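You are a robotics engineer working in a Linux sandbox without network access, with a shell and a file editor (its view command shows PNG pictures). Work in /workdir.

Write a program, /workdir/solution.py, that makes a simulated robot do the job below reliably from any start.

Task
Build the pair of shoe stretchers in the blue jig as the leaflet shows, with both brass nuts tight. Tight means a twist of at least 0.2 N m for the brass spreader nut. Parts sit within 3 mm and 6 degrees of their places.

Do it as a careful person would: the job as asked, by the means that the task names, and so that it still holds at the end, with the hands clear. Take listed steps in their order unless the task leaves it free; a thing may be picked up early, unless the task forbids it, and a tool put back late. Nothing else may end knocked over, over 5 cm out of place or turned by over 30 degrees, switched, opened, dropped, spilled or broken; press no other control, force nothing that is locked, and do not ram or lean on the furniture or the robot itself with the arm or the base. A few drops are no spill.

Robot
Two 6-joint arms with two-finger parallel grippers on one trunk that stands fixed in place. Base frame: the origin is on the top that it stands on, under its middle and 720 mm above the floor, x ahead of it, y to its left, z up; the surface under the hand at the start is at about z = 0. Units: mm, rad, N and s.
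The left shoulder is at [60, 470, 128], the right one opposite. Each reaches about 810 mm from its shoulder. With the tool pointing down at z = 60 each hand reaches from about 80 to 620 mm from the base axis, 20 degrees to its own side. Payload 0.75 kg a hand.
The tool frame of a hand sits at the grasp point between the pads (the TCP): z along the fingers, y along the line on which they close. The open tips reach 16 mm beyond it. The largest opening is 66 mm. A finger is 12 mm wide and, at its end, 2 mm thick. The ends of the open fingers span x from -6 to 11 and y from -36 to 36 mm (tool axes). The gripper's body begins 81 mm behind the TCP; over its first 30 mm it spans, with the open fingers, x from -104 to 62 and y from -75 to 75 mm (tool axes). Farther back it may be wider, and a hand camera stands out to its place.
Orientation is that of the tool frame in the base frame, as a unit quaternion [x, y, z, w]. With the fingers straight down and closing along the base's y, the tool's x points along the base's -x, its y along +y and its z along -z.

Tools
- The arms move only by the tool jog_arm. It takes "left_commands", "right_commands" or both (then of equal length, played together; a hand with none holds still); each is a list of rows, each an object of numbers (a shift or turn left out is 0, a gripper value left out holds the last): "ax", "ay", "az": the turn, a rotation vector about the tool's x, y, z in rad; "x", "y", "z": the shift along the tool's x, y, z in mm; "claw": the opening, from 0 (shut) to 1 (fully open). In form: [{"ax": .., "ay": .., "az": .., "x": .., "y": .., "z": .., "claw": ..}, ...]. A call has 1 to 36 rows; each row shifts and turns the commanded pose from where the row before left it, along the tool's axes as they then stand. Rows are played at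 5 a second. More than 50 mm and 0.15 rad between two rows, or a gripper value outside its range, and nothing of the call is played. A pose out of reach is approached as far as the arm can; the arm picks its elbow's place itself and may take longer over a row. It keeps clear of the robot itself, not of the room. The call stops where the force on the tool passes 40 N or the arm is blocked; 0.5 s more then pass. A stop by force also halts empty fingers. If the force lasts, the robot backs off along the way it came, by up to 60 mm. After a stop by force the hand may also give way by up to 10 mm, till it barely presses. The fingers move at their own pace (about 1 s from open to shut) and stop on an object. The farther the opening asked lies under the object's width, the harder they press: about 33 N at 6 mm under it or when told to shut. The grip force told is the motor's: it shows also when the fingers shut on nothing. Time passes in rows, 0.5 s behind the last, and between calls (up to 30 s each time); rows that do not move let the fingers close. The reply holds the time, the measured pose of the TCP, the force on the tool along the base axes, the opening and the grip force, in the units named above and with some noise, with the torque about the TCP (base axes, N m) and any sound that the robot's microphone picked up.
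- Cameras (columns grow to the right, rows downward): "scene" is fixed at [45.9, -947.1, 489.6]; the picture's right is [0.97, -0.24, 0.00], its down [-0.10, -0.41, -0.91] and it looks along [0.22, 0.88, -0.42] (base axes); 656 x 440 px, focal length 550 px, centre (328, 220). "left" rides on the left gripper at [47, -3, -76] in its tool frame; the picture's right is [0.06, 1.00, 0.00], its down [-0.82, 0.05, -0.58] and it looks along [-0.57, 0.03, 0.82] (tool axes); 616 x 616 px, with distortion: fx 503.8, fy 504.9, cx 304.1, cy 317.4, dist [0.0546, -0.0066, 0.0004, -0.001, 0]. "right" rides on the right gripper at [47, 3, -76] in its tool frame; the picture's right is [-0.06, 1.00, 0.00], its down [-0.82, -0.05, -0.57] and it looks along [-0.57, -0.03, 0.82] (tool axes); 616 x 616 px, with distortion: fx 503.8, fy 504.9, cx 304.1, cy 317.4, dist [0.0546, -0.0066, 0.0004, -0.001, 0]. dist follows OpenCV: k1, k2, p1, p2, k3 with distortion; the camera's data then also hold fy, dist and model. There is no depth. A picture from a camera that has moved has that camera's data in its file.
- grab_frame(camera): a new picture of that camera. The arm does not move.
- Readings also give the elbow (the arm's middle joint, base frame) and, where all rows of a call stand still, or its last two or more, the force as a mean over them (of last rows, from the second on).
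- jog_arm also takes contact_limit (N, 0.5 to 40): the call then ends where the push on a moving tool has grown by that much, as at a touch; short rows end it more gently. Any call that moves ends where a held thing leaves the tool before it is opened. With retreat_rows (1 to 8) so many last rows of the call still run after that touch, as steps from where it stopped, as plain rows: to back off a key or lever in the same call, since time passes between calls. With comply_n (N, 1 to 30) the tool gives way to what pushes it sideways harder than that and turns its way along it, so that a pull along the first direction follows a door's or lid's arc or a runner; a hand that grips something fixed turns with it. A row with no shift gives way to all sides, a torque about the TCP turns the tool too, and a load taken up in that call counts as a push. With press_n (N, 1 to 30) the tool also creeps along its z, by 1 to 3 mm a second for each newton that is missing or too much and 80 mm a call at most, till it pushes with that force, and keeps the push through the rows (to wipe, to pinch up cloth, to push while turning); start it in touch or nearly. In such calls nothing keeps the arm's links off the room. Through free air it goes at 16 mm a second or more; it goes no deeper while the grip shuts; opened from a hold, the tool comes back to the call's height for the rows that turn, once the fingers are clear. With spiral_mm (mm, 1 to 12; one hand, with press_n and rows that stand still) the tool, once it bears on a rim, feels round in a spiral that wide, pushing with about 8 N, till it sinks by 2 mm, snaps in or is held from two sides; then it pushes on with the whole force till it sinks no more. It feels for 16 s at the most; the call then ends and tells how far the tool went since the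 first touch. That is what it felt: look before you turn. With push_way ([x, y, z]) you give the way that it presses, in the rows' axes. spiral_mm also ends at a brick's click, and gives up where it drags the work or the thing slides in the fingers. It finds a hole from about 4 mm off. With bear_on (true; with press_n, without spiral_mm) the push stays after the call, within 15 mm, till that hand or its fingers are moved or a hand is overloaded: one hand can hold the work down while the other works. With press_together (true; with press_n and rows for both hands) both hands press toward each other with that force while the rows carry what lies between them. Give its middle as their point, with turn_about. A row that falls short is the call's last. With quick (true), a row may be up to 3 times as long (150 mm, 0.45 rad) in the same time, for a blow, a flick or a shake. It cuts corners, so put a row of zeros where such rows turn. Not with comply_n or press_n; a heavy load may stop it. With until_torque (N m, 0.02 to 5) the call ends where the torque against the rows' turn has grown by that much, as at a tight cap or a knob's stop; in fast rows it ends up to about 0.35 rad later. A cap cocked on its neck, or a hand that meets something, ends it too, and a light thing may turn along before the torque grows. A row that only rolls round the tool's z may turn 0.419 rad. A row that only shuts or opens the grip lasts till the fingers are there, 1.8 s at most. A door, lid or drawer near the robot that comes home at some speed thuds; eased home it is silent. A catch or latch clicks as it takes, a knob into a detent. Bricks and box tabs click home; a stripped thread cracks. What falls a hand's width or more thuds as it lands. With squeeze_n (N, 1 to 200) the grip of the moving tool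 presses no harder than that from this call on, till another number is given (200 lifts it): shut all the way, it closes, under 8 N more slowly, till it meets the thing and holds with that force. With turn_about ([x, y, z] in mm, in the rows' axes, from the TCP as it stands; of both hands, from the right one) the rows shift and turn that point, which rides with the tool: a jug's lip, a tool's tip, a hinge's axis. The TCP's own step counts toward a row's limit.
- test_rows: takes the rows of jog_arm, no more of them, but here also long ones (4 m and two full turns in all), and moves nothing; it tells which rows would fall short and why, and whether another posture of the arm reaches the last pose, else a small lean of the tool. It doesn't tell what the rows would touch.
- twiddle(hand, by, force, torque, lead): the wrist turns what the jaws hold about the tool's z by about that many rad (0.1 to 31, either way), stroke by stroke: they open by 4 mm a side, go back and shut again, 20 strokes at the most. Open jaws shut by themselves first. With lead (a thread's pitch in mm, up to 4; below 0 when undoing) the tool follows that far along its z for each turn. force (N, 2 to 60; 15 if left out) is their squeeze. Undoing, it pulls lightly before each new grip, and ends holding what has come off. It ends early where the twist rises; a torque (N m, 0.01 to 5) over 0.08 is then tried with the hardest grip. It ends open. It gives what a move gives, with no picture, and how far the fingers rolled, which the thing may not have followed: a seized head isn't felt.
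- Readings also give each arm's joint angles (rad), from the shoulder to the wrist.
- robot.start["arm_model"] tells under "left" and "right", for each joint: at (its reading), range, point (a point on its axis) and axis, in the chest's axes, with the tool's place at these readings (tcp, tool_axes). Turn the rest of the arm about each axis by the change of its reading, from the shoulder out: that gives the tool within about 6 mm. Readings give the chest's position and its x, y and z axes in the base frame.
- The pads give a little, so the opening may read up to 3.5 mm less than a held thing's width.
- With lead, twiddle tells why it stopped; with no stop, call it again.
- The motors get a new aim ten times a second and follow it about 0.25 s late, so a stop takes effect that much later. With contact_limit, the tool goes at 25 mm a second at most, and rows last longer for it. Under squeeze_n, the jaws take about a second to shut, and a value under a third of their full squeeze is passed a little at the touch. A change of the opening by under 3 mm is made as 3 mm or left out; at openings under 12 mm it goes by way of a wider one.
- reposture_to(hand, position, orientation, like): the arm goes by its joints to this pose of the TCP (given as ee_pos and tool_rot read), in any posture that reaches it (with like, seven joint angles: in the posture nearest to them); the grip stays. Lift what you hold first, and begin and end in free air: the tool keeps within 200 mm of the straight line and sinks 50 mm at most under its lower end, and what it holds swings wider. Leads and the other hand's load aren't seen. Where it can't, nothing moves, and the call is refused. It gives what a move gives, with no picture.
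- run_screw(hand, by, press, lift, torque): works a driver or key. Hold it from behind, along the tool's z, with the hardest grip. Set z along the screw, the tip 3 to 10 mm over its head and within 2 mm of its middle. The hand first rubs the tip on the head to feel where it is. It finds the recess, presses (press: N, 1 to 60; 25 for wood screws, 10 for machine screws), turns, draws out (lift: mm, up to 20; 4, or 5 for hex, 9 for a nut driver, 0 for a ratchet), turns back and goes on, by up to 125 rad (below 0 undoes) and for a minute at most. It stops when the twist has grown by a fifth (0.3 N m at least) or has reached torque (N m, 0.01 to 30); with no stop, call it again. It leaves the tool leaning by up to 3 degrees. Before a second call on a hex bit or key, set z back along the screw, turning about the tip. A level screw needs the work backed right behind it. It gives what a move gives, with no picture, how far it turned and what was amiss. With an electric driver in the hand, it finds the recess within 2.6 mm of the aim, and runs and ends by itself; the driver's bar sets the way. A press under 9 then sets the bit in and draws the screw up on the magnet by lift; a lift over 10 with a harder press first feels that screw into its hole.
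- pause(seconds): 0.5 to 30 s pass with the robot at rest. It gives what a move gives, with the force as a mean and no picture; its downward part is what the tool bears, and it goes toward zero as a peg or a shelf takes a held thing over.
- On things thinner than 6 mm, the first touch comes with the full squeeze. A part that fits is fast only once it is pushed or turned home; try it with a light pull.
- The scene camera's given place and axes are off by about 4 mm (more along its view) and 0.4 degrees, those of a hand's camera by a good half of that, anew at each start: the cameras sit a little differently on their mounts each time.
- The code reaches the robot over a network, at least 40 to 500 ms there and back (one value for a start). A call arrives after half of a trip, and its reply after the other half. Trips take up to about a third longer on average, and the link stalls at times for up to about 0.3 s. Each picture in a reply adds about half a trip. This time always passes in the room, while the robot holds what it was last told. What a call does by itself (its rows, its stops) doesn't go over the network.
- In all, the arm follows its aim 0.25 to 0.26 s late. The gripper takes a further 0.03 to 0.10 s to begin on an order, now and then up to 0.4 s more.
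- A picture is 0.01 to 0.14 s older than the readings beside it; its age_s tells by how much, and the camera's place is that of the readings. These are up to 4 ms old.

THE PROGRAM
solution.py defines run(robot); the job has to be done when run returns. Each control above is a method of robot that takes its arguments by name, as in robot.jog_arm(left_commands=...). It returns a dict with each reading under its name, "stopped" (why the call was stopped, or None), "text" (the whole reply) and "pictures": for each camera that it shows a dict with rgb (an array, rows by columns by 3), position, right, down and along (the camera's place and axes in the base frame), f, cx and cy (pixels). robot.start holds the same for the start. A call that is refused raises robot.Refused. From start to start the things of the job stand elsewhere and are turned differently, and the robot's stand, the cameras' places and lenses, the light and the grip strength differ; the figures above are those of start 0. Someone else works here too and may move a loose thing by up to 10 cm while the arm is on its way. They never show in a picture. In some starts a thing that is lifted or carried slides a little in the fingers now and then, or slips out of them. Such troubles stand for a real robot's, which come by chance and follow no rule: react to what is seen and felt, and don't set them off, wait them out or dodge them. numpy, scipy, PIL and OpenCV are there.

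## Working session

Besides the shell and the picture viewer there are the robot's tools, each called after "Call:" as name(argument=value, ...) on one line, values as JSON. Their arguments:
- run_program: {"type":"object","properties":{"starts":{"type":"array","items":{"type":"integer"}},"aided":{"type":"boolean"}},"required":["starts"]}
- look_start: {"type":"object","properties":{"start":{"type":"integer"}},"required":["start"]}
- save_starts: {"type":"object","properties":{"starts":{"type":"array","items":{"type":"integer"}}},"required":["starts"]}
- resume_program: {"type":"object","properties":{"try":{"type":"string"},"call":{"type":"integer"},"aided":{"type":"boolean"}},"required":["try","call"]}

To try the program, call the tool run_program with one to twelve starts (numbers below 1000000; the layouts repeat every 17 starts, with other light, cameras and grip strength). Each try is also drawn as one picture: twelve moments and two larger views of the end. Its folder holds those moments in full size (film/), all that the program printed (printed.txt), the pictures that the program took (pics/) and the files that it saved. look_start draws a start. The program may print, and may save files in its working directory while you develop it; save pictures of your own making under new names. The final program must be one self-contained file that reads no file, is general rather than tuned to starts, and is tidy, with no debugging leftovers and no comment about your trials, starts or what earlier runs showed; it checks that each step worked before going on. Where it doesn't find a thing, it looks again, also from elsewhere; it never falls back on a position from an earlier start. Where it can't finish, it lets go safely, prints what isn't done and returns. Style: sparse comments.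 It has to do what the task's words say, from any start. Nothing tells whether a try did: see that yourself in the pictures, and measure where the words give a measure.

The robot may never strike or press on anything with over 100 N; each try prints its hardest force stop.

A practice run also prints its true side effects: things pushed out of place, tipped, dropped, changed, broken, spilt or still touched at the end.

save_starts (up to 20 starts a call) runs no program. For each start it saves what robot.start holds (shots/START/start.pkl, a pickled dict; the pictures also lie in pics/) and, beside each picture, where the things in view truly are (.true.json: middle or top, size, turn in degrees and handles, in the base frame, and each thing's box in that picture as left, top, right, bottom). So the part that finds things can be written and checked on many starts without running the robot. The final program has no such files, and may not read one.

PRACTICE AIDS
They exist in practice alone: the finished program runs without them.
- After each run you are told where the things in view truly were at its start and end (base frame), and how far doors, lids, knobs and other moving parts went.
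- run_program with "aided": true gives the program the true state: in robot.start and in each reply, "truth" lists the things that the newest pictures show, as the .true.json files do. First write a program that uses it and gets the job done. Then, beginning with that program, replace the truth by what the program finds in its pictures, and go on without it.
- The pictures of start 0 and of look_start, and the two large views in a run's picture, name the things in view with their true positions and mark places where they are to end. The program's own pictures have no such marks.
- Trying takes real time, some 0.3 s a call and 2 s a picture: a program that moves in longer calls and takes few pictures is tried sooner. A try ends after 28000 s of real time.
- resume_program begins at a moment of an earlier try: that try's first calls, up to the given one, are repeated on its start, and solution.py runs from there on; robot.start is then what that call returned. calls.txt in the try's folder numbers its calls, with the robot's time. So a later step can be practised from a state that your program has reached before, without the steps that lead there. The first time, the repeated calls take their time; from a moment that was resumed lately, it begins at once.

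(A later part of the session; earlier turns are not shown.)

```bash
cd /workdir/my; cat src/h_job.py; cat devrun.py off.py seg.sh ovs.py
```

```text
# ---------------------------------------------------------------- the job

STEPS = [(kind, station) for kind in KINDS for station in (1, -1)]
IN_HAND, ON_PINS = stiffness(3, 0.7, 3, 0.03, 0.15, 0.03), stiffness(1.5, 1.5, 6, 0.04, 0.04, 0.04)
SEATED = stiffness(0.7, 0.7, 0.05, 0.001, 0.001, 0.008)
LEAD_IN, PITCH = 5.6, 1.0
TIPS = np.array([[PAD_MIDDLE, 0, FINGERTIP]])


def grid_around(place, half_x, half_y):
    cells = np.moveaxis(np.mgrid[-half_x:half_x + 1:4.0, -half_y:half_y + 1:4.0], 0, -1) + place[:2]
    return np.dstack([cells, ground(cells)])


class Job(Cell):
    def __init__(self, robot):
        super().__init__(robot)
        self.unsure, self.inspected = [], False

    # what is done

    def seated(self, kind, station):
        return next((part for part in self.parts if part.kind is kind and part.station == station), None)

    def goal(self, kind, station):
        return (shift(y=station * STATION) if kind is SPINE else self.seated(SPINE, station).pose) @ kind.seat

    def undone(self):
        return [(kind, station) for kind, station in STEPS
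                if not self.seated(kind, station) or kind is NUT and not self.seated(kind, station).tight]

    def rise(self, part, station):
        return part.place[2] - apply(self.goal(part.kind, station), part.shape.middle)[2]

    def sits(self, part, station):
        kind, goal = part.kind, self.goal(part.kind, station)
        off, angle = part.place - apply(goal, kind.shape.middle), apart(kind, part.pose, goal)[1]
        if kind is NUT:
            return norm(off[:2]) < 2.5 and -2.5 < off[2] < LEAD_IN + 2.5 and angle < 0.15
        rise = off[2] + norm(part.pose[2, :2] * np.ptp(kind.shape.hull, axis=0)[:2]) / 2
        return norm(off[:2]) < 2.5 and off[2] > -2.5 and rise < (2.4 if kind is SPINE else 3.2) and angle < 0.09

    def take_stock(self):
        for part in self.parts:
            part.station = None
        for kind, station in STEPS:
            for part in self.parts:
                if part.kind is kind and not self.seated(kind, station) and (kind is SPINE or self.seated(SPINE, station)):
                    if self.sits(part, station):
                        part.station = station
                        if kind is SPINE:
                            middle, heading = part.place, np.arctan2(part.pose[1, 0], part.pose[0, 0])
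                            part.pose = shift(*middle[:2], POCKET_FLOOR) @ turn(Z, heading) @ shift(*-kind.shape.middle[:2])
        for part in self.parts:
            part.tight = part.tight and bool(part.station) and self.rise(part, part.station) < 2

    # looking

    def refit(self, part, views, prior, spans=(8, 5, 3, 2.5)):
        blockers = self.blockers(part) + [(arm.load.shape, view.tool @ arm.load.pose) for arm in self.arms
                                          for view in views[:1] if arm.load and view.arm is arm]
        for view in views:
            view.cover(blockers, self.furniture)
            view.uncover(part.points, blockers)
        return refine(part.kind, part.pose, views, blockers, prior, spans)

    def review(self, views, places):
        """Bring the list of parts up to date with new pictures."""
        for view in views:
            view.update()
        for part in sorted(self.parts, key=lambda part: KINDS.index(part.kind)):
            for view in views:
                view.cover(self.blockers(part), self.furniture)
                view.uncover(part.points, self.blockers(part))
            chosen = best_views(views, part.place, (0.5 if part.station else 0.8) * part.shape.radius, 4)
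            if len(chosen) >= 2:
                pose, score = self.refit(part, chosen, ON_PINS if part.station else LOOSE)
                LOG('review', part.kind.name, part.station, part.place, round(score, 2), log6(inv(part.pose) @ pose) * [1, 1, 1, 57, 57, 57])
                if score > (POOR if part.station else GOOD[part.kind.tint] - 0.03):
                    part.pose = pose
                else:
                    self.parts.remove(part)
        discover(views, self.parts, self.furniture, places)
        self.take_stock()

    def look_round(self, place, distance, count=3):
        """Pictures of a place from several sides."""
        arm = self.arms[int(place[1] < 0)]
        q, cameras = self.viewpoints(arm, [place], (distance, distance + 40), degrees(-10, 40, 10))
        ways, views = unit(cameras[:, :3, 3] - place), []
        cost = 0.02 * norm(cameras[:, :3, 3] - place) + 15 * np.maximum(0.85 - ways[:, 2], 0)
        for _ in range(count):
            view, i = self.visit(arm, q, cost + 0.7 * norm((q - arm.q) * TRAVEL))
            cost = cost + 12 * np.maximum(0.65 - norm(ways - ways[i]), 0)
            views.append(view)
        return views

    def examine(self, place):
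        """Find out what lies at a place, and look wider if a part is missing."""
        for distance, reach in ((220, 100), (330, 180)):
            self.review(self.look_round(place, distance), grid_around(place, reach, reach))
            if len(self.parts) >= len(STEPS):
                break
        for part in self.parts:
            part.examined |= norm(part.place - place) < 30

    def search(self):
        views = [view for arm in self.arms[::-1] for view in self.survey(arm)]
        self.find_leaflet(views)
        self.review(views, grid_around(np.array([-20, 0]), 280, 520))
        self.ceiling = TABLE
        LOG('found', [(p.kind.name, p.place.round().tolist()) for p in self.parts])

    def cluttered(self, view, place, reach, held=()):
        """Whether the picture shows something unknown near a place."""
        view.cover(self.blockers() + list(held), self.furniture)
        places = grid_around(place, reach, reach) + 8 * Z
        return max(agreement([view], places, tint).max() for tint in ('cedar', 'steel', 'black', 'brass')) > 0.55

    def look_at_load(self, arm):
        """A picture from which the pose of the part in the hand is measured anew."""
        part, view = arm.load, self.snap(arm)
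        view.cover((), Shape())
        pivot, best = view.tool @ shift(PAD_MIDDLE, 0, 10), (0.0, None)
        for x, z, angle in itertools.product((0, -6, 6), (0, 6), (0, -0.25, 0.25)):
            start = pivot @ shift(x, 0, z) @ turn(Y, angle) @ inv(pivot) @ view.tool @ part.pose
            pose, score = refine(part.kind, start, [view], (), IN_HAND, (14, 9, 6, 4, 3), pivot)
            if score > best[0] + 0.03:
                best = (score, inv(view.tool) @ pose, (x, z, angle))
            if best[0] > GOOD[part.kind.tint] - 0.1 - 0.08 * (part.kind is NUT):
                break
        LOG('load', round(best[0], 2), best[2:], best[0] and log6(best[1] @ inv(part.pose)) * [1, 1, 1, 57, 57, 57], arm.opening)
        if best[0] < 0.45:
            raise Trouble(f'the {part.kind.name} is not to be seen in the hand')
        part.pose = best[1]
        return view

    # handling

    def pick(self, part, move):
        arm, up = move.arm, way_in(part.pose @ move.grip)
        self.use(arm)
        self.travel(arm, arm.solve(make(65 * up) @ part.pose @ move.grip)[0], MAX_OPENING)
        view = self.snap(arm)
        pose, score = self.refit(part, [view], LEVEL)
        distance, angle = apart(part.kind, pose, part.pose)
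        LOG('confirm', part.kind.name, round(score, 2), round(distance, 1), round(angle * 57, 1), part.examined)
        self.unsure.append(part.place)
        if score < (0.55 if part.examined else FAIR) or distance > 5 or angle > 0.12:
            return
        part.pose = pose
        if not part.examined and self.cluttered(view, apply(pose, move.grip[:3, 3]), 48):
            LOG('cluttered')
            return
        slack = arm.tool(view.q) @ inv(view.tool)
        target = slack @ part.pose @ move.grip
        height = np.clip(part.points[:, 2].max() - apply(target, TIPS)[0, 2] + 4, 10, 30)
        arm.glide(make((height + 18) * up) @ target, opening=move.before)
        arm.settle(make(height * up) @ target, up, TIPS, 1.2)
        if arm.lower(target, up) > 5.5:
            raise Trouble(f'the fingers do not get round the {part.kind.name}')
        LOG('at grip', apply(arm.tool(), TIPS) - apply(target, TIPS))
        arm.grip(0)
        LOG('gripped', arm.opening, move.width)
        if not -5 < arm.opening - move.width < 2.5:
            raise Trouble(f'the grip on the {part.kind.name} has failed')
        self.parts.remove(part)
        place, part.pose = self.unsure.pop(), inv(arm.tool()) @ slack @ part.pose
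        part.pose[1, 3] -= (part.pose @ move.grip)[1, 3]
        arm.load, arm.width, part.examined, part.misses = part, move.width, False, 0
        arm.glide(shift(z=part.kind.entry + 8 if abs(place[1]) < 105 else 26) @ arm.tool(arm.aim), 5)
        self.look_at_load(arm)

    def release(self, arm, opening):
        part = arm.load
        arm.relax()
        part.pose, arm.load = arm.tool() @ part.pose, None
        self.parts.append(part)
        self.unsure.append(part.place)
        arm.grip(opening)
        return part

    def look_back(self, arm):
        arm.withdraw()
        arm.grip(MAX_OPENING)
        return self.snap(arm)

    def put_down(self, arm, move):
        part = arm.load
        self.travel(arm, arm.solve(shift(z=30) @ move.pose @ inv(part.pose))[0])
        view = self.look_at_load(arm)
        target = arm.tool(view.q) @ inv(view.tool) @ move.pose @ inv(part.pose)
        arm.settle(shift(z=7) @ target, Z, apply(part.pose, part.shape.middle[None]), 2, tries=2)
        left = arm.lower(shift(z=-1) @ target)
        LOG('put', arm.tool()[:3, 3] - target[:3, 3])
        if left > 7:
            raise Trouble(f'the {part.kind.name} does not come down')
        self.release(arm, move.after).pose = move.pose
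        pose, score = self.refit(part, [self.look_back(arm)], LEVEL)
        LOG('rests', round(score, 2), apart(part.kind, pose, part.pose))
        if score > FAIR:
            part.pose = pose
            self.unsure.pop()

    def line_up(self, arm, station, move):
        """Hold the part just over its seat. Gives the tool's pose at which the part would be home."""
        part, kind = arm.load, arm.load.kind
        twin, hover = inv(self.goal(kind, station)) @ move.pose, kind.entry + 4
        marks = np.array([hole for hole, _, _ in kind.shape.holes[1::2]] or
                         ([(10, 0, 0), (196, 0, 0)] if kind is SPINE else [apply(inv(twin), np.zeros(3))]), float)
        dither = shift(*self.random.normal(0, 0.4 * min(max(part.misses - 1, 0), 2), 2))
        self.travel(arm, arm.solve(shift(z=hover + 22) @ move.pose @ inv(part.pose))[0])
        for attempt in range(4):
            view = self.look_at_load(arm)
            if kind is not SPINE:
                spine = self.seated(SPINE, station)
                pose, score = self.refit(spine, [view], SEATED, (6, 4, 3))
                LOG('spine', round(score, 2), log6(inv(spine.pose @ shift(170)) @ pose @ shift(170)) * [1, 1, 1, 57, 57, 57])
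                spine.pose = pose if score > POOR else spine.pose
            goal = dither @ self.goal(kind, station) @ twin
            miss = apply(view.tool @ part.pose, marks) - apply(shift(z=hover) @ goal, marks)
            target = arm.tool(view.q) @ inv(view.tool) @ goal @ inv(part.pose)
            LOG('miss', miss.ravel(), 'slack', arm.tool(view.q)[:3, 3] - view.tool[:3, 3])
            if attempt == 3 or attempt and norm(miss[:, :2]).max() < 0.9 and np.ptp(miss[:, 2]) < 2:
                return target
            arm.settle(shift(z=hover) @ target, Z, apply(part.pose, marks), 0.7)

    def insert(self, arm, station, move):
        part, kind = arm.load, arm.load.kind
        target = self.line_up(arm, station, move)
        entered = max(kind.entry - 7, -2)
        height = arm.lower(shift(z=entered) @ target) + entered
        LOG('down', arm.tool()[:3, 3] - target[:3, 3])
        if height > kind.entry - (1.4 if kind is SPINE else 2.5):
            part.misses += 1
            LOG('BLOCKED')
            return arm.glide(shift(z=kind.entry + 26) @ target, 5)
        if kind is NUT:
            part.pose, arm.load = shift(z=LEAD_IN) @ self.goal(NUT, station), None
            self.parts.append(part)
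            part.station = station
            return self.tighten(arm, part)
        if height > 1 and kind is not SPINE:
            arm.lower(shift(z=-1.5) @ target)
            LOG('home', arm.tool()[:3, 3] - target[:3, 3])
        self.release(arm, move.after).pose = move.pose
        view = self.look_back(arm)
        (pose, score), (free, better) = (self.refit(part, [view], prior) for prior in (SEATED, ON_PINS))
        LOG('SET', kind.name, station, round(score, 2), round(better, 2), log6(inv(part.pose) @ pose)[:3], log6(inv(part.pose) @ free) * [1, 1, 1, 57, 57, 57])
        part.pose = pose
        if score > max(0.6, better - 0.05) and self.sits(part, station):
            part.station = station
            self.unsure.pop()

    # the nut

    def straddle(self, arm, nut, centre):
        """Close the fingers on a nut on its stud, with their tips clear of the wedge."""
        cap, rise = self.goal(NUT, nut.station)[2, 3], max(self.rise(nut, nut.station), 0)
        low, high = cap + FINGERTIP + 2.8, cap + FINGERTIP + 6.4 + rise
        wanted = make([*centre, (low + high) / 2], arm.tool(arm.aim)[:3, :3])
        for _ in range(4):
            miss = (arm.tool() - wanted)[:3, 3]
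            if norm(miss[:2]) < 2 and abs(miss[2]) <= (high - low) / 2:
                break
            arm.settle(wanted, Z, np.zeros((1, 3)), 1.3, (high - low) / 2, 3)
        else:
            raise Trouble('the hand does not come to rest round the nut')
        arm.grip(0)
        LOG('straddle', miss, arm.tool()[2, 3] - FINGERTIP - cap, arm.opening)
        if not 22.5 < arm.opening < 27.5:
            raise Trouble('the grip on the nut has failed')
        arm.glide(shift(z=-PITCH) @ arm.tool(arm.aim), gain=0)

    def stroke(self, arm, nut, twists):
        """Turn the nut as far as the wrist goes or till it is tight. Gives the middle of the hand's places."""
        places, narrowest, peak = [arm.tool()[:2, 3]], arm.opening, 0.0
        while not nut.tight and arm.room_to_roll(1) > 0.05:
            running = np.median(twists[:30]) if len(twists) > 3 else 0.14
            firm = max([peak + running, *twists[-2:]]) > running + 0.08
            step = min(0.1 if firm else 0.5, arm.room_to_roll(1))
            arm.roll(step)
            nut.pose = shift(z=-PITCH * step / (2 * np.pi)) @ nut.pose
            places.append(arm.tool()[:2, 3])
            twists.append(arm.twist)
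            narrowest, peak = min(narrowest, arm.opening), max(peak * firm, arm.twist - running)
            if peak < 0.12 and arm.twist < running + 0.05:
                peak = 0.0
            LOG('twist', round(step, 2), round(arm.twist, 2), round(peak, 2), arm.opening, (places[-1] - places[0]).round(1))
            nut.tight = peak > 0.28 or peak > 0.21 and arm.opening > narrowest + 0.45
            if arm.opening < 22.5 or norm(places[-1] - places[0]) > 4:
                break
        return np.mean(places, 0)

    def tighten(self, arm, nut):
        """Run down the nut that the hand holds, stroke by stroke, and tighten it by feel."""
        twists = []
        self.unsure.append(nut.place)
        for strokes in range(11):
            centre = self.stroke(arm, nut, twists)
            arm.relax()
            arm.grip(34)
            if nut.tight or strokes == 10:
                break
            arm.roll(-arm.room_to_roll(-1))
            self.straddle(arm, nut, centre)
        LOG('NUT', nut.tight, strokes, self.rise(nut, nut.station))
        nut.pose = self.goal(NUT, nut.station)
        arm.withdraw()

    def retighten(self, nut):
        arm = self.arms[nut.station < 0]
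        q, margin = arm.solve(make(nut.place + 45 * Z) @ turn(Z, degrees(0, 350, 10)) @ DOWN)
        self.use(arm)
        self.travel(arm, q[np.argmax(np.where(margin > 0.15, arm.side * q[:, 5], -np.inf))], 34)
        self.straddle(arm, nut, nut.place[:2])
        self.tighten(arm, nut)

    # the order of work

    def advance(self, kind, station):
        for arm in self.arms:
            if arm.load:
                move = plan(self, arm.load, self.goal(kind, station) @ kind.twins, arm)
                return self.insert(arm, station, move) if move.final else self.put_down(arm, move)
        if self.seated(kind, station):
            return self.retighten(self.seated(kind, station))
        options = []
        for part in [part for part in self.parts if part.kind is kind and not part.station]:
            try:
                options.append((part, plan(self, part, self.goal(kind, station) @ kind.twins)))
            except Trouble as trouble:
                LOG(trouble)
        if not options:
            return self.search()
        self.pick(*min(options, key=lambda option: option[1].cost - station * option[0].place[1] / 100))

    def recover(self):
        """Get the hands clear after a step has gone wrong, and note where to look."""
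        for arm in self.arms:
            arm.call('pause', seconds=0.5)
            if arm.load and arm.opening < arm.width - 6:
                self.unsure.append(np.r_[apply(arm.tool() @ arm.load.pose, arm.load.shape.middle)[:2], JIG_TOP])
                arm.load = None
            if self.clearance(arm.tool(), arm.opening, arm.load) < 12:
                arm.relax()
                if not arm.load and arm.opening > 5:
                    arm.grip(arm.opening + 8)
                arm.withdraw(45)
            if arm.load:
                arm.load.misses += 1

    def prepare(self):
        for arm in self.arms:
            self.learn_arm(arm)
        self.furnish()
        self.search()

    def work(self):
        for _ in range(120):
            try:
                if self.unsure and not any(arm.load for arm in self.arms):
                    self.examine(self.unsure.pop())
                elif self.undone():
                    self.advance(*self.undone()[0])
                else:
                    break
            except Trouble as trouble:
                LOG('TROUBLE', trouble)
                self.recover()
        for arm in self.arms:
            self.use(arm)
        LOG('DONE', [(kind.name, station) for kind, station in self.undone()])


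def run(robot):
    job = Job(robot)
    job.prepare()
    job.work()
import sys; sys.path.insert(0,'/workdir/my')
from dev import *
import sol
from sol import *
LIMIT=dict(t=1500,trouble=4)
import copyreg
def kind_by(n): return [k for k in KINDS if k.name==n][0]
def mkpart(k,d):
    p=Part(k,None); p.__dict__.update(d); return p
copyreg.pickle(Kind,lambda k:(kind_by,(k.name,)))
copyreg.pickle(Part,lambda p:(mkpart,(p.kind,{k:v for k,v in p.__dict__.items() if k not in('kind','shape')})))
def save(job):
    os.makedirs('ck',exist_ok=True); r=job.arms[0].robot; f=[a.first for a in job.arms]; jr=job.__dict__.pop('robot',None)
    for a in job.arms: a.robot=None; a.first={**a.first,'rgb':None}; a.mat_tones=[np.vstack(a.mat_tones)[::3]] if len(a.mat_tones)>10**9 else a.mat_tones
    pickle.dump(job,open(f"ck/{STATE['n']}.pkl",'wb'))
    for a,x in zip(job.arms,f): a.robot=r; a.first=x
    if jr: job.robot=jr
def restore(path,robot):
    job=pickle.load(open(path,'rb')); job.robot=robot
    for a in job.arms: a.robot=robot; a.first['rgb']=np.zeros((616,616,3),np.uint8)
    return job
def hook():
    adv=Job.advance
    def a2(self,kind,station):
        save(self); log('--',kind.name,station); return adv(self,kind,station)
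    Job.advance=a2
    n=[0]
    def lg(*a):
        log(*a)
        if a[0] in('TROUBLE','BLOCKED'):
            n[0]+=1
            if n[0]>=LIMIT['trouble']: raise End('too many troubles')
        if STATE['time']>LIMIT['t']: raise End('time')
    sol.LOG=lg
    os.makedirs('ov',exist_ok=True)
    snap=Cell.snap
    def s2(self,arm):
        flush(); v=snap(self,arm); last[:]=[self,v,STATE['pic'],[]]
        return v
    last=[]
    def flush():
        if last and last[3]:
            im=draw(last[1],last[3][-3:]); cv2.imwrite(f'ov/{last[2]}.jpg',im)
        last[:]=[]
    rf=sol.refine
    def r2(kind,pose,views,*a,**k):
        out=rf(kind,pose,views,*a,**k)
        if last and len(views)==1 and views[0] is last[1]:
            last[3][:]=[i for i in last[3] if i[0] is not kind.shape]+[(kind.shape,out[0])]
        return out
    sol.refine=r2; Cell.snap=s2
    return flush
def run(robot,**limit):
    LIMIT.update(limit)
    robot=Recorder(robot) if not isinstance(robot,Player) else robot
    flush=hook()
    try: sol.run(robot)
    except End as e: log('END',e); print('END',e)
    except Exception: log(traceback.format_exc()); print(traceback.format_exc()[-600:])
    flush(); log('cpu',time.process_time())
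# offline helpers
from dev import *
import sol, devrun, glob
from sol import *
def load(run,call):
    ck=max(int(os.path.basename(p)[:-4]) for p in glob.glob(f'/workdir/runs/{run}/ck/*.pkl') if int(os.path.basename(p)[:-4])<=call)
    return devrun.restore(f'/workdir/runs/{run}/ck/{ck}.pkl',None)
_t={}
def getview(job,run,pic,cal=True):
    t=_t.setdefault(run,None) or tape(f'/workdir/runs/{run}'); _t[run]=t
    last=None
    for n,k,d in t:
        if d.get('pictures'):
            for c,p in d['pictures'].items():
                if p['rgb']==pic:
                    arm=job.arms[c=='right']; arm.read(last)
                    v=View(arm,{**p,'rgb':cv2.imread(f'/workdir/runs/{run}/tp/{pic}.png')[:,:,::-1].copy()})
                    if cal: calibrate(v,job.blockers()+([(arm.load.shape,v.tool@arm.load.pose)] if arm.load else []))
                    return v
        else: last=d
def zoom(view,items,box=None,k=3,resid=True):
    im=cv2.resize(view.image[:,:,::-1],None,fx=k,fy=k,interpolation=cv2.INTER_CUBIC)
    for (sh,T),c in zip(items,((0,255,0),(0,0,255),(255,255,0),(255,0,255))*5):
        for p in view.outline(sh,T,step=2.5)[1]: cv2.circle(im,tuple(int(round(v*k+(k-1)/2)) for v in p),1,c,-1)
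    im=im[::-1,::-1]
    if box: im=im[box[1]*k:box[3]*k,box[0]*k:box[2]*k]
    return np.ascontiguousarray(im)
#!/bin/bash
# seg.sh run from to [exclude]
grep -E "^\[" /workdir/runs/$1/log.txt | awk -F'[][ ]' -v a=$2 -v b=$3 '$2>=a && $2<=b' | grep -Ev "\] (${4:-cedar|steel|black|brass|arrived})" | sed 's/  */ /g; s/np.float64//g; s/\[ /[/g; s/ \]/]/g; s/(the readings.*//' | cut -c1-${W:-150}
import sys,cv2,os
from dev import grid
run='/workdir/runs/'+sys.argv[1]; ims=[]
for n in sys.argv[3:]:
    p=f'{run}/ov/{n}.jpg'
    im=cv2.imread(p) if os.path.exists(p) else cv2.imread(f'{run}/tp/{n}.png')[::-1,::-1].copy()
    cv2.putText(im,n,(10,40),0,1.2,(0,255,255),2); ims.append(im)
size=int(sys.argv[2]); grid(ims,min(len(ims),1700//size),'/workdir/my/o.png',size)
```

```bash
cd /workdir/my; W=170 ./seg.sh 018_start0 0 520 'cedar|steel|black|brass|arrived|settle|plan|review' | head -150
```

```text
[101 p47 t219] found [('heel block', [-105.0, -281.0, 33.0]), ('right toe half', [59.0, -167.0, 28.0]), ('heel block', [-116.0, -163.0, 33.0]), ('left toe half', [14.0, -
[101 p47 t219] -- spine 1
[103 p48 t252] confirm spine 0.79 0.2 0.2 False
[107 p48 t261] at grip [[0.73 1.13 0.39]]
[108 p48 t262] gripped 25.3 23.8
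[110 p49 t264] load 0.74 ((0, 0, 0),) [0.01 -0.06 -0.97 -0.09 0.44 0.21] 25.3
[110 p49 t264] -- spine 1
[112 p50 t268] load 0.71 ((0, 0, 0),) [0.95 -0.14 -1.06 -0.02 -0.27 -0.09] 25.3
[112 p50 t268] miss [0.55 1.01 21.24 0.52 0.6 24.67] slack [0.15 -0.07 0.21]
[116 p51 t276] load 0.69 ((0, 0, 0),) [0.84 0.2 -1.26 0.02 0.8 0.21] 25.3
[116 p51 t276] miss [-1.25 0.4 3.39 -1.27 -0.19 0.85] slack [0.35 0.21 0.14]
[120 p52 t283] load 0.7 ((0, 0, 0),) [-0.09 -0.06 0.1 -0.06 0.16 0.02] 25.3
[120 p52 t283] miss [-0.26 -0.34 0.44 -0.26 -0.22 -0.07] slack [0.18 0.23 0.11]
[121 p52 t285] down [0.68 -0.15 6.97]
[121 p52 t285] BLOCKED
[122 p52 t288] -- spine 1
[124 p53 t289] load 0.67 ((0, 6, 0),) [-0.68 -0.18 6.34 -0.84 -2.56 0.05] 25.3
[124 p53 t289] miss [2.32 -1.15 12.1 2.1 -1.03 21.13] slack [0.05 0.05 0.09]
[128 p54 t297] load 0.7 ((0, 0, 0),) [-0.23 -0.02 0.55 0.16 -0.21 -0.07] 25.3
[128 p54 t297] miss [-0.08 -0.34 -1.08 -0.08 -0.1 -0.72] slack [0.26 0.17 0.09]
[129 p54 t299] down [0.25 0.13 -0.53]
[134 p55 t305] SET spine 1 0.71 0.77 [0.67 0.72 -0.01] [0.07 0.95 2.1 -0.02 0.14 -0.06]
[146 p61 t341] -- spine -1
[148 p62 t350] confirm spine 0.79 0.2 0.0 False
[152 p62 t359] at grip [[0.49 0.95 0.62]]
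[153 p62 t360] gripped 25.3 23.8
[155 p63 t362] load 0.77 ((0, 0, 0),) [0.02 0.02 -0.08 0.51 -0.5 0.26] 25.3
[155 p63 t362] -- spine -1
[157 p64 t366] load 0.74 ((0, 0, 0),) [-0.03 -0.19 0.07 -0.34 0.06 -0.13] 25.3
[157 p64 t366] miss [3.08 1.42 18.45 3.08 1.46 19.09] slack [-0.2 -0.19 0.3]
[163 p65 t378] load 0.74 ((0, 0, 0),) [-0.03 0.07 -0.04 0.22 0.19 0.07] 25.3
[163 p65 t378] miss [0.09 -2.05 0.96 0.09 -1.88 1.82] slack [-0.1 -0.26 0.59]
[166 p66 t384] load 0.74 ((0, 0, 0),) [0.02 0.02 0.18 -0.1 -0.22 -0.03] 25.3
[166 p66 t384] miss [-0.06 -0.64 1.21 -0.06 -0.91 1.06] slack [-0.17 0.02 0.27]
[169 p67 t389] load 0.74 ((0, 0, 0),) [-0. 0.01 0.04 -0.01 -0.01 -0.] 25.3
[169 p67 t389] miss [0.48 -0.66 -0.63 0.48 -0.31 -0.59] slack [-0.13 0.09 0.51]
[170 p67 t391] down [0.9 0.47 -0.22]
[175 p68 t397] SET spine -1 0.8 0.8 [0.5 -0.42 -0.02] [0.64 -0.42 0.07 -0.04 -0.17 -0.01]
[175 p68 t397] -- left toe half 1
[179 p69 t414] confirm left toe half 0.97 0.2 0.2 False
[183 p69 t423] at grip [[0.55 -0.18 -0.09]]
[184 p69 t424] gripped 31.3 32.8
[186 p70 t426] load 0.93 ((0, 0, 0),) [-0.5 0.33 0.23 0.13 0.06 -0.36] 31.3
[186 p70 t426] -- left toe half 1
[188 p71 t433] load 0.93 ((0, 0, 0),) [0.01 0. 0.03 0.03 -0.01 0.06] 31.3
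[191 p71 t440] put [0.4 -0.01 0.58]
[196 p72 t446] rests 0.96 ((0.72414687235071), (0.004236609136673988))
[196 p72 t446] -- left toe half 1
[199 p73 t459] confirm left toe half 0.97 0.6 0.1 False
[203 p73 t468] at grip [[0.4 -0.84 0.89]]
[204 p73 t470] gripped 31.6 32.8
[206 p74 t472] load 0.9 ((0, 0, 0),) [-0.25 -0.4 -0.1 -0.45 0.1 -0.74] 31.5
[206 p74 t472] -- left toe half 1
[208 p75 t478] load 0.88 ((0, 0, 0),) [-0.05 -0.06 -0.03 -0.35 0.16 -0.18] 31.3
[208 p75 t478] spine 0.84 [0.19 -0.39 0.01 -0.01 -0. -0.03]
[208 p75 t478] miss [-1.39 -5.31 24.04 -1.4 -5.46 23.8] slack [0.05 -0.08 0.43]
[211 p76 t484] load 0.88 ((0, 0, 0),) [0.16 -0.04 -0.21 -0.26 -0.04 -0.01] 31.3
[211 p76 t484] spine 0.78 [-0.25 0.01 0. -0.01 -0. -0.13]
[211 p76 t484] miss [0.88 -0.49 1.88 0.9 -0.15 1.92] slack [-0.23 0.09 -0.09]
[213 p77 t486] load 0.88 ((0, 0, 0),) [0.02 -0. -0.08 -0.04 0.01 -0.04] 31.3
[213 p77 t486] spine 0.77 [0.11 0.04 0.01 -0.01 -0. -0.01]
[213 p77 t486] miss [0.77 -0.45 1.88 0.77 -0.44 2.09] slack [-0.19 0.07 -0.19]
[214 p77 t488] down [-0.02 0.35 20.3]
[216 p77 t492] home [0.72 0.66 1.51]
[221 p78 t498] SET left toe half 1 0.87 0.95 [-0.05 -0.34 0.02] [0.42 -0. 0.7 0.44 0.12 -0.32]
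[227 p81 t509] -- left toe half -1
[230 p82 t518] confirm left toe half 0.95 0.2 0.1 False
[234 p82 t527] at grip [[0.89 -0.19 0.07]]
[235 p82 t528] gripped 30.9 32.8
[237 p83 t530] load 0.9 ((0, 0, 0),) [-0.45 0.78 0.23 0.4 -0.06 0.24] 30.9
[237 p83 t530] -- left toe half -1
[239 p84 t534] load 0.86 ((0, 0, 0),) [0.04 0.03 0.08 0.16 -0.1 0.1] 30.9
[239 p84 t534] spine 0.76 [0.75 -0.16 0.06 -0.01 -0.03 -0.14]
[239 p84 t534] miss [5.34 -8.11 22.82 5.29 -8.8 23.65] slack [-0.35 -0.05 0.71]
[244 p85 t544] load 0.87 ((0, 0, 0),) [0.07 0.01 -0.15 -0.01 -0.04 -0.04] 30.8
[244 p85 t544] spine 0.67 [0.42 -0.56 0.01 -0.01 -0.01 -0.62]
[244 p85 t544] miss [-2.14 -0.14 0.05 -2.12 0.17 0.] slack [0.41 0.19 0.09]
[249 p86 t554] load 0.85 ((0, 0, 0),) [-0.02 0.02 -0.04 0.04 0.02 0.06] 30.8
[249 p86 t554] spine 0.7 [-0.2 -0.05 0.01 -0.01 -0.01 -0.03]
[249 p86 t554] miss [0.11 -0.28 0.76 0.1 -0.38 0.72] slack [0.22 0.3 -0.05]
[250 p86 t556] down [-0.71 -0.67 19.58]
[251 p86 t559] home [-0.45 0.36 0.93]
[256 p87 t564] SET left toe half -1 0.85 0.94 [1.22 0.18 0.01] [0.43 0.53 0.87 0.23 0.05 -1.1]
[262 p90 t578] -- right toe half 1
[264 p91 t585] confirm right toe half 0.97 0.3 0.1 False
[268 p91 t594] at grip [[-0.54 -0.82 -0.55]]
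[269 p91 t596] gripped 29.5 32.8
[271 p92 t598] load 0.96 ((0, 0, 0),) [1.33 1.52 0.45 0.29 0.6 -1.68] 29.5
[271 p92 t598] -- right toe half 1
[273 p93 t602] load 0.9 ((0, 0, 0),) [0.02 0.01 0.02 -0.13 -0.09 -0.11] 29.5
[273 p93 t602] spine 0.63 [0.12 -0.36 -0.01 -0. 0.01 -0.11]
[273 p93 t602] miss [-2.21 0.14 19.04 -2.2 -0. 19.17] slack [-0.04 -0.05 0.05]
[276 p94 t607] load 0.94 ((0, 0, 0),) [-0.05 -0. 0.06 -0.02 -0.09 0.02] 29.5
[276 p94 t607] spine 0.61 [-0.06 -0.1 -0. 0. 0.01 -0.06]
[276 p94 t607] miss [-0.52 0.29 -1.22 -0.53 0.37 -1.09] slack [-0.07 0.04 0.08]
[277 p94 t610] down [0.72 -1.13 18.19]
[278 p94 t612] home [0.86 -0.24 0.91]
[283 p95 t617] SET right toe half 1 0.96 0.98 [0.34 0.11 0.01] [0.34 0.27 0.85 0.47 0.18 -0.19]
[283 p95 t617] -- right toe half -1
[286 p96 t629] confirm right toe half 0.98 0.1 0.2 False
[289 p96 t636] at grip [[0.1 -1.37 0.18]]
[290 p96 t638] gripped 31.5 32.8
[292 p97 t640] load 0.86 ((0, 0, 0),) [0.82 -0.12 0.71 0.17 -1.06 0.8] 31.5
[292 p97 t640] -- right toe half -1
[294 p98 t643] load 0.92 ((0, 0, 0),) [-0.64 0.01 -0.18 -0.83 1.04 -0.12] 31.5
[294 p98 t643] spine 0.59 [-0.14 -0.05 -0. 0. 0. -0.02]
[294 p98 t643] miss [-0.04 0.38 24.45 -0.04 0.32 23.96] slack [-0.17 -0.37 -0.03]
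[298 p99 t651] load 0.93 ((0, 0, 0),) [0.09 -0.07 0.01 -0.02 -0.07 0.35] 31.3
[298 p99 t651] spine 0.69 [-0.18 0.11 0. 0. -0. 0.04]
[298 p99 t651] miss [-0.28 -0.7 1.04 -0.27 -0.93 1.02] slack [-0.13 -0.3 -0.03]
[303 p100 t661] load 0.94 ((0, 0, 0),) [0.05 -0.01 -0.04 -0.02 0.06 0.11] 31.3
[303 p100 t661] spine 0.61 [0.15 -0.11 -0. 0. 0. -0.03]
[303 p100 t661] miss [-0.07 0.2 2.21 -0.06 0.02 2.32] slack [-0.05 -0.23 0.01]
[304 p100 t663] down [-0.27 -0.53 21.37]
[305 p100 t666] home [0.04 -0.1 0.66]
[310 p101 t671] SET right toe half -1 0.87 0.98 [0.07 -0.04 0.01] [-0.09 -0.14 0.94 -0.17 -0.14 -0.06]
[316 p104 t683] -- heel block 1
[318 p105 t690] confirm heel block 0.85 0.1 0.3 False
[321 p105 t697] at grip [[1.21 0.32 0.09]]
[322 p105 t699] gripped 44.4 44.4
[324 p106 t701] load 0.87 ((0, 0, 0),) [-0.23 0.25 0.1 -0.53 -0.1 -0.12] 44.4
[324 p106 t701] -- heel block 1
[326 p107 t705] load 0.87 ((0, 0, 0),) [-0.01 -0.04 0.04 0.08 -0.05 0.04] 44.4
[326 p107 t705] spine 0.71 [-0.43 0.2 -0.01 -0. 0.01 0.02]
[326 p107 t705] miss [1.37 -1.19 17.36 1.37 -1.11 17.24] slack [0.15 -0.4 -0.15]
[330 p108 t712] load 0.87 ((0, 0, 0),) [0.05 -0.01 -0.07 0.05 0. 0.02] 44.4
[330 p108 t712] spine 0.58 [0.48 0.74 -0. 0. -0. 0.33]
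[330 p108 t712] miss [0.21 -0.53 -2.57 0.21 -0.37 -2.64] slack [-0.29 0. 0.06]
[331 p108 t715] down [0.53 -1.57 15.24]
[333 p108 t718] home [0.89 -0.87 0.95]
[338 p109 t724] SET heel block 1 0.77 0.84 [0.14 -0.35 0.01] [0.32 -0.58 0.92 -0.13 0.1 0.1]
[346 p112 t746] -- heel block -1
[349 p113 t753] confirm heel block 0.84 0.1 0.2 False
[352 p113 t760] at grip [[1.26 -0.56 0.98]]
[353 p113 t762] gripped 44.7 44.4
[355 p114 t764] load 0.86 ((0, 0, 0),) [-0.54 0.2 0.18 -0.33 0.17 -0.17] 44.7
[355 p114 t764] -- heel block -1
[357 p115 t767] load 0.84 ((0, 0, 0),) [0.03 0. -0.08 0.03 -0.03 -0.13] 44.7
[357 p115 t767] spine 0.77 [0.35 -0.16 0.01 0. -0.01 0.07]
[357 p115 t767] miss [-0.21 0.6 15.24 -0.21 0.57 15.14] slack [0.24 -0.39 0.16]
[363 p116 t780] load 0.84 ((0, 0, 0),) [-0. -0. 0.09 -0.02 0.03 -0.05] 44.7
[363 p116 t780] spine 0.53 [0.03 0.07 0. 0. -0. -0.05]
[363 p116 t780] miss [-0.68 0.14 -0.04 -0.68 0.13 0.01] slack [0.25 -0.13 0.29]
[364 p116 t782] down [0.23 0.13 19.32]
[365 p116 t784] home [0.2 -0.22 0.63]
[370 p117 t789] SET heel block -1 0.77 0.85 [0.47 -0.12 0.01] [0.25 -0.17 1.04 -0.14 -0.02 0.04]
[376 p120 t800] -- left toe half 1
[379 p121 t816] confirm left toe half 0.94 0.5 0.2 True
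[383 p121 t825] at grip [[0.33 0.84 -0.8]]
[384 p121 t826] gripped 31.3 32.8
```

```bash
cd /workdir/my; W=170 ./seg.sh 018_start0 370 700 'arrived|settle|load|spine 0|miss' | head -120
```

```text
[370 p117 t789] SET heel block -1 0.77 0.85 [0.47 -0.12 0.01] [0.25 -0.17 1.04 -0.14 -0.02 0.04]
[376 p120 t800] review spine 1 [-14.44 56.07 49.4] 0.56 [-0.29 -0.45 1.66 -1.03 0.9 0.52]
[376 p120 t800] review spine -1 [-14.19 -55.16 49.4] 0.61 [-0.32 -0.04 -1.08 0.92 -0.52 0.1]
[376 p120 t800] review heel block None [-94.4 -54.61 46.02] 0.89 [-0.04 -0.21 1.07 0.15 0.02 -0.02]
[376 p120 t800] -- left toe half 1
[376 p120 t800] plan left toe half 4.1 250 [(0, 0, 777), (1, 0, 777)]
[379 p121 t816] confirm left toe half 0.94 0.5 0.2 True
[383 p121 t825] at grip [[0.33 0.84 -0.8]]
[384 p121 t826] gripped 31.3 32.8
[386 p122 t828] -- left toe half 1
[386 p122 t828] plan left toe half 4.2 2 [(0, 0, 0), (1, 0, 0)]
[397 p125 t848] down [0.34 -1. 18.11]
[398 p125 t851] STOPPED jog_arm stopped in row 7 (left hand): the force on the tool changed by as much as was asked; the commanded pose now lies on the row's line, as far
[398 p125 t851] TROUBLE the left arm was stopped on its way
[402 p125 t857] -- left toe half 1
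[402 p125 t857] plan left toe half 4.1 2 [(0, 0, 0), (1, 0, 0)]
[411 p127 t872] down [0.63 -0.68 20.04]
[413 p127 t875] home [1.06 -0.86 1.13]
[418 p128 t881] SET left toe half 1 0.77 0.93 [0.09 -2.45 0.01] [0.84 -1.87 0.88 0.65 0.17 -0.31]
[424 p131 t892] review spine 1 [-14.3 57.07 49.4] 0.64 [-0.03 1.16 0.39 -0.21 0.05 -1.05]
[424 p131 t892] review left toe half None [75.01 82.47 41.71] 0.96 [0.46 0.39 0.69 0.08 -0.12 -0.45]
[424 p131 t892] review right toe half None [76.25 28.25 43.29] 0.96 [-0.62 1.08 -0.8 0.19 -0.04 0.57]
[424 p131 t892] -- wedge 1
[424 p131 t892] plan wedge 2.0 158 [(0, 0, 240), (2, 0, 240)]
[424 p131 t892] plan wedge 3.2 55 [(0, 0, 195), (2, 0, 195)]
[426 p132 t900] confirm wedge 0.93 0.1 0.0 False
[430 p132 t908] at grip [[1.04 0.38 0.63]]
[431 p132 t910] gripped 29.4 30.0
[433 p133 t912] -- wedge 1
[433 p133 t912] plan wedge 1.7 3 [(0, 0, 0), (2, 0, 0)]
[442 p135 t930] down [-0.64 -0.85 24.89]
[444 p135 t935] home [-0.75 -0.81 1.19]
[449 p136 t941] SET wedge 1 0.89 0.9 [1.08 -0.05 -0.] [0.93 0.99 0.82 1.61 0.45 0.58]
[449 p136 t941] -- wedge -1
[449 p136 t941] plan wedge 5.2 48 [(0, 0, 197), (2, 0, 197)]
[451 p137 t946] confirm wedge 0.94 0.1 0.2 False
[455 p137 t954] at grip [[-0.01 -0.81 -0.4]]
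[456 p137 t956] gripped 29.4 30.0
[458 p138 t958] -- wedge -1
[458 p138 t958] plan wedge 4.6 2 [(0, 0, 0), (2, 0, 0)]
[464 p140 t973] down [0.29 0.36 29.13]
[465 p140 t976] home [0.73 0.07 0.69]
[470 p141 t982] SET wedge -1 0.93 0.95 [-0.82 0.65 0.01] [-0.7 0.15 0.53 0.11 -0.28 0.12]
[470 p141 t982] -- nut 1
[470 p141 t982] plan nut 7.4 177 [(0, 1, 96), (10, 1, 96), (10, 0, 0), (1, 0, 0)]
[470 p141 t982] plan nut 0.4 18 [(0, 0, 49), (1, 0, 49)]
[472 p142 t988] confirm nut 0.77 0.2 0.1 False
[475 p142 t994] at grip [[-0.67 -0.64 -0.04]]
[476 p142 t995] gripped 23.8 25.6
[478 p143 t997] -- nut 1
[478 p143 t997] plan nut 0.0 2 [(0, 0, 0), (1, 0, 0)]
[487 p145 t1016] STOPPED jog_arm stopped in row 3 (left hand): the force on the tool changed by as much as was asked; the commanded pose now lies on the row's line, as fa
[487 p145 t1016] TROUBLE the left arm was stopped on its way
[491 p145 t1021] -- nut 1
[491 p145 t1021] plan nut 0.0 2 [(0, 0, 0), (1, 0, 0)]
[505 p149 t1046] STOPPED jog_arm stopped in row 3 (left hand): the force on the tool changed by as much as was asked; the commanded pose now lies on the row's line, as fa
[505 p149 t1046] TROUBLE the left arm was stopped on its way
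[509 p149 t1051] -- nut 1
[509 p149 t1051] plan nut 0.0 2 [(0, 0, 0), (1, 0, 0)]
[521 p152 t1072] down [0.67 0.12 14.28]
[521 p152 t1072] BLOCKED
[522 p152 t1074] -- nut 1
[522 p152 t1074] plan nut 0.0 2 [(0, 0, 0), (1, 0, 0)]
[531 p155 t1088] down [0.37 0.24 14.95]
[531 p155 t1088] BLOCKED
[532 p155 t1091] -- nut 1
[532 p155 t1091] plan nut 0.0 2 [(0, 0, 0), (1, 0, 0)]
[541 p157 t1106] down [0.88 -0.34 14.42]
[541 p157 t1106] BLOCKED
[542 p157 t1109] -- nut 1
[542 p157 t1109] plan nut 10.4 82 [(0, 0, 0), (22, 0, 0), (22, 0, 1), (1, 0, 1)]
[548 p158 t1120] put [0.5 -0.43 1.43]
[553 p159 t1126] rests 0.73 ((0.4899865486759042), (0.00017533102363839436))
[553 p159 t1126] -- nut 1
[553 p159 t1126] plan nut 7.4 182 [(0, 1, 96), (10, 1, 96), (10, 0, 0), (1, 0, 0)]
[553 p159 t1126] plan nut 0.5 45 [(0, 0, 481), (2, 0, 481)]
[555 p160 t1136] confirm nut 0.78 0.2 0.0 False
[558 p160 t1142] at grip [[0.15 -0.22 -0.17]]
[559 p160 t1143] gripped 23.8 25.6
[561 p161 t1145] -- nut 1
[561 p161 t1145] plan nut 0.1 3 [(0, 0, 0), (2, 0, 0)]
[571 p164 t1164] STOPPED jog_arm stopped in row 4 (left hand): the force on the tool changed by as much as was asked; the commanded pose now lies on the row's line, as fa
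[571 p164 t1164] TROUBLE the left arm was stopped on its way
[575 p164 t1169] -- nut 1
[575 p164 t1169] plan nut 0.0 3 [(0, 0, 0), (2, 0, 0)]
[582 p166 t1181] down [0.15 -0.33 14.59]
[582 p166 t1181] BLOCKED
[583 p166 t1183] -- nut 1
[583 p166 t1183] plan nut 0.0 3 [(0, 0, 0), (2, 0, 0)]
[588 p168 t1190] down [0.44 0.03 14.19]
[588 p168 t1190] BLOCKED
[588 p168 t1190] END too many troubles
[588 p168 t1190] cpu 98.645769646
```

```bash
cd /workdir/my; W=150 ./seg.sh 018_start0 470 600 'arrived|plan' | head -90; python ovs.py 018_start0 560 143 145 152 161 166 168
```

```text
[470 p141 t982] SET wedge -1 0.93 0.95 [-0.82 0.65 0.01] [-0.7 0.15 0.53 0.11 -0.28 0.12]
[470 p141 t982] -- nut 1
[472 p142 t988] confirm nut 0.77 0.2 0.1 False
[474 p142 t992] settle 1 [-0.12 -0.26 -0.33]
[475 p142 t994] at grip [[-0.67 -0.64 -0.04]]
[476 p142 t995] gripped 23.8 25.6
[478 p143 t997] load 0.72 ((0, 0, 0),) [-0.36 -0.2 0.28 0.39 -0.24 0.11] 23.8
[478 p143 t997] -- nut 1
[480 p144 t1001] load 0.66 ((0, 0, 0),) [0.07 -0.03 -0.71 -0.2 1.45 -0.14] 23.8
[480 p144 t1001] spine 0.57 [0.03 0.35 0.01 -0. -0.01 0.06]
[480 p144 t1001] miss [-0.2 -0.06 11.56] slack [0.21 0.02 -0.12]
[481 p144 t1004] settle 1 [0.92 0.73 0.68]
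[482 p144 t1007] settle 2 [-0.87 -1.71 -2.06]
[483 p144 t1009] settle 3 [-0.05 -0.73 -1.86]
[484 p144 t1011] settle 4 [-0.99 -0.55 -1.59]
[485 p144 t1014] settle 5 [-0.74 -0.52 -0.41]
[486 p145 t1014] load 0.66 ((0, 0, 0),) [-0.43 -0.23 1.21 -0.07 -1.62 0.29] 23.8
[486 p145 t1014] spine 0.55 [-0.02 0.18 0.01 -0. -0.01 0.07]
[486 p145 t1014] miss [-0.22 -0.12 -1.62] slack [0.09 0.07 -0.15]
[487 p145 t1016] STOPPED jog_arm stopped in row 3 (left hand): the force on the tool changed by as much as was asked; the commanded pose now lies on t
[487 p145 t1016] TROUBLE the left arm was stopped on its way
[491 p145 t1021] -- nut 1
[493 p146 t1023] load 0.64 ((0, 0, 0),) [0.14 -0.03 -0.46 -0.41 2.14 0.02] 23.8
[493 p146 t1023] spine 0.57 [-0.29 -0.24 0. -0. -0. -0.13]
[493 p146 t1023] miss [0.08 0.09 21.23] slack [-0.03 -0.05 -0.06]
[494 p146 t1026] settle 1 [1.95 -1.4 3.81]
[495 p146 t1028] settle 2 [-0.73 0.09 -2.48]
[496 p146 t1030] settle 3 [-0.68 1. 0.13]
[497 p146 t1033] settle 4 [-0.25 -0.95 1.84]
[498 p146 t1035] settle 5 [1.32 1.09 2.52]
[499 p147 t1035] load 0.66 ((0, 0, 0),) [-0.05 0.01 0.19 0.22 -0.7 0.06] 23.8
[499 p147 t1035] spine 0.54 [0. 0.34 0.01 -0. -0.01 0.15]
[499 p147 t1035] miss [1.18 0.54 2.27] slack [0.12 -0.01 -0.04]
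[500 p147 t1038] settle 6 [-1.9 0.12 -1.58]
[501 p147 t1041] settle 7 [-0.24 -0.44 1.48]
[502 p148 t1041] load 0.66 ((0, 0, 0),) [0.54 0.16 -0.57 0.11 -0.58 -0.23] 23.8
[502 p148 t1041] spine 0.56 [0.03 -0.09 0.01 -0. -0.01 -0.]
[502 p148 t1041] miss [-0.45 -1.17 1.53] slack [0.04 -0.07 -0.07]
[503 p148 t1044] settle 8 [0.14 -0.52 0.45]
[504 p149 t1044] load 0.7 ((0, 0, 0),) [-0.01 0.19 0.06 -0.13 -0.62 0.08] 23.8
[504 p149 t1044] spine 0.56 [-0.01 0.13 0.01 -0. -0.01 -0.01]
[504 p149 t1044] miss [-0.7 0.22 -1.88] slack [0.09 0.05 0.07]
[505 p149 t1046] STOPPED jog_arm stopped in row 3 (left hand): the force on the tool changed by as much as was asked; the commanded pose now lies on t
[505 p149 t1046] TROUBLE the left arm was stopped on its way
[509 p149 t1051] -- nut 1
[511 p150 t1052] load 0.64 ((0, 0, 0),) [-0.08 0.21 0.41 0.33 -0.23 0.11] 23.8
[511 p150 t1052] spine 0.53 [-0.54 0.4 0. 0. -0. -0.05]
[511 p150 t1052] miss [1.03 0.2 34.05] slack [-0.01 0.04 -0.06]
[512 p150 t1056] settle 1 [2.27 -0.16 5.85]
[513 p150 t1058] settle 2 [-0.5 -0.8 2.09]
[514 p150 t1060] settle 3 [0.76 -0.08 2.19]
[515 p150 t1062] settle 4 [0.08 0.73 1.05]
[516 p150 t1065] settle 5 [0.14 -0.21 -1.]
[517 p151 t1065] load 0.65 ((0, 0, 0),) [0.19 0.06 -0.58 0.51 0.6 0.11] 23.8
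[517 p151 t1065] spine 0.49 [-0.62 0.24 0. -0. -0. 0.15]
[517 p151 t1065] miss [-0.06 -1.19 -0.19] slack [0.26 0.22 -0.05]
[518 p151 t1068] settle 6 [0.62 0.65 0.79]
[519 p151 t1070] settle 7 [0.01 0.41 0.41]
[520 p152 t1070] load 0.67 ((0, 0, 0),) [-0.04 0.04 -0.03 0.28 0.07 -0.06] 23.8
[520 p152 t1070] spine 0.47 [-0.12 0.16 0. 0. -0. 0.11]
[520 p152 t1070] miss [-0.03 0.14 0.46] slack [0.06 -0.01 0.04]
[521 p152 t1072] down [0.67 0.12 14.28]
[521 p152 t1072] BLOCKED
[522 p152 t1074] -- nut 1
[524 p153 t1076] load 0.65 ((0, 0, 0),) [0.09 0.06 -0.33 0.76 0.42 0.04] 23.8
[524 p153 t1076] spine 0.57 [-0.62 1.25 0. 0. -0. 0.67]
[524 p153 t1076] miss [1.97 -4.14 24.92] slack [0.12 -0.03 0.05]
[525 p153 t1079] settle 1 [0.48 -0.57 0.26]
[526 p153 t1081] settle 2 [-0.61 -0.98 0.03]
[527 p153 t1084] settle 3 [0.07 -0.16 0.5]
[528 p154 t1084] load 0.69 ((0, 0, 0),) [0.05 0.03 -0.01 0.1 -0.2 -0.02] 23.8
[528 p154 t1084] spine 0.54 [0.07 0.47 -0. -0. 0. 0.14]
[528 p154 t1084] miss [0.01 -1.28 0.46] slack [0.16 -0.01 0.05]
[529 p154 t1086] settle 4 [-0.12 0.41 0.15]
[530 p155 t1086] load 0.7 ((0, 0, 0),) [-0.06 -0.03 -0.02 -0.18 0.27 -0.06] 23.8
[530 p155 t1086] spine 0.54 [0.06 -0.03 0. -0. -0. 0.05]
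[530 p155 t1086] miss [-0.28 -0.12 0.54] slack [0. 0. 0.]
[531 p155 t1088] down [0.37 0.24 14.95]
[531 p155 t1088] BLOCKED
[532 p155 t1091] -- nut 1
[534 p156 t1092] load 0.67 ((0, 0, 0),) [-0.31 0.1 0.49 0.45 0.11 -0.05] 23.8
[534 p156 t1092] spine 0.62 [-0.22 -0.25 -0.01 -0. 0. 0.19]
[534 p156 t1092] miss [0.83 0.8 21.66] slack [0.22 -0. -0.11]
[535 p156 t1095] settle 1 [1.55 1. 0.17]
[536 p156 t1097] settle 2 [-1.02 -0.08 -0.07]
[537 p156 t1100] settle 3 [-0.32 -1.05 1.14]
[538 p156 t1102] settle 4 [-0.87 -0.2 -0.18]
[539 p156 t1104] settle 5 [0.54 0.57 0.49]
[540 p157 t1104] load 0.7 ((0, 0, 0),) [0.02 0.01 -0.11 0. 0.42 0.05] 23.8
[540 p157 t1104] spine 0.54 [0.35 0.09 0. -0. -0. 0.01]
```

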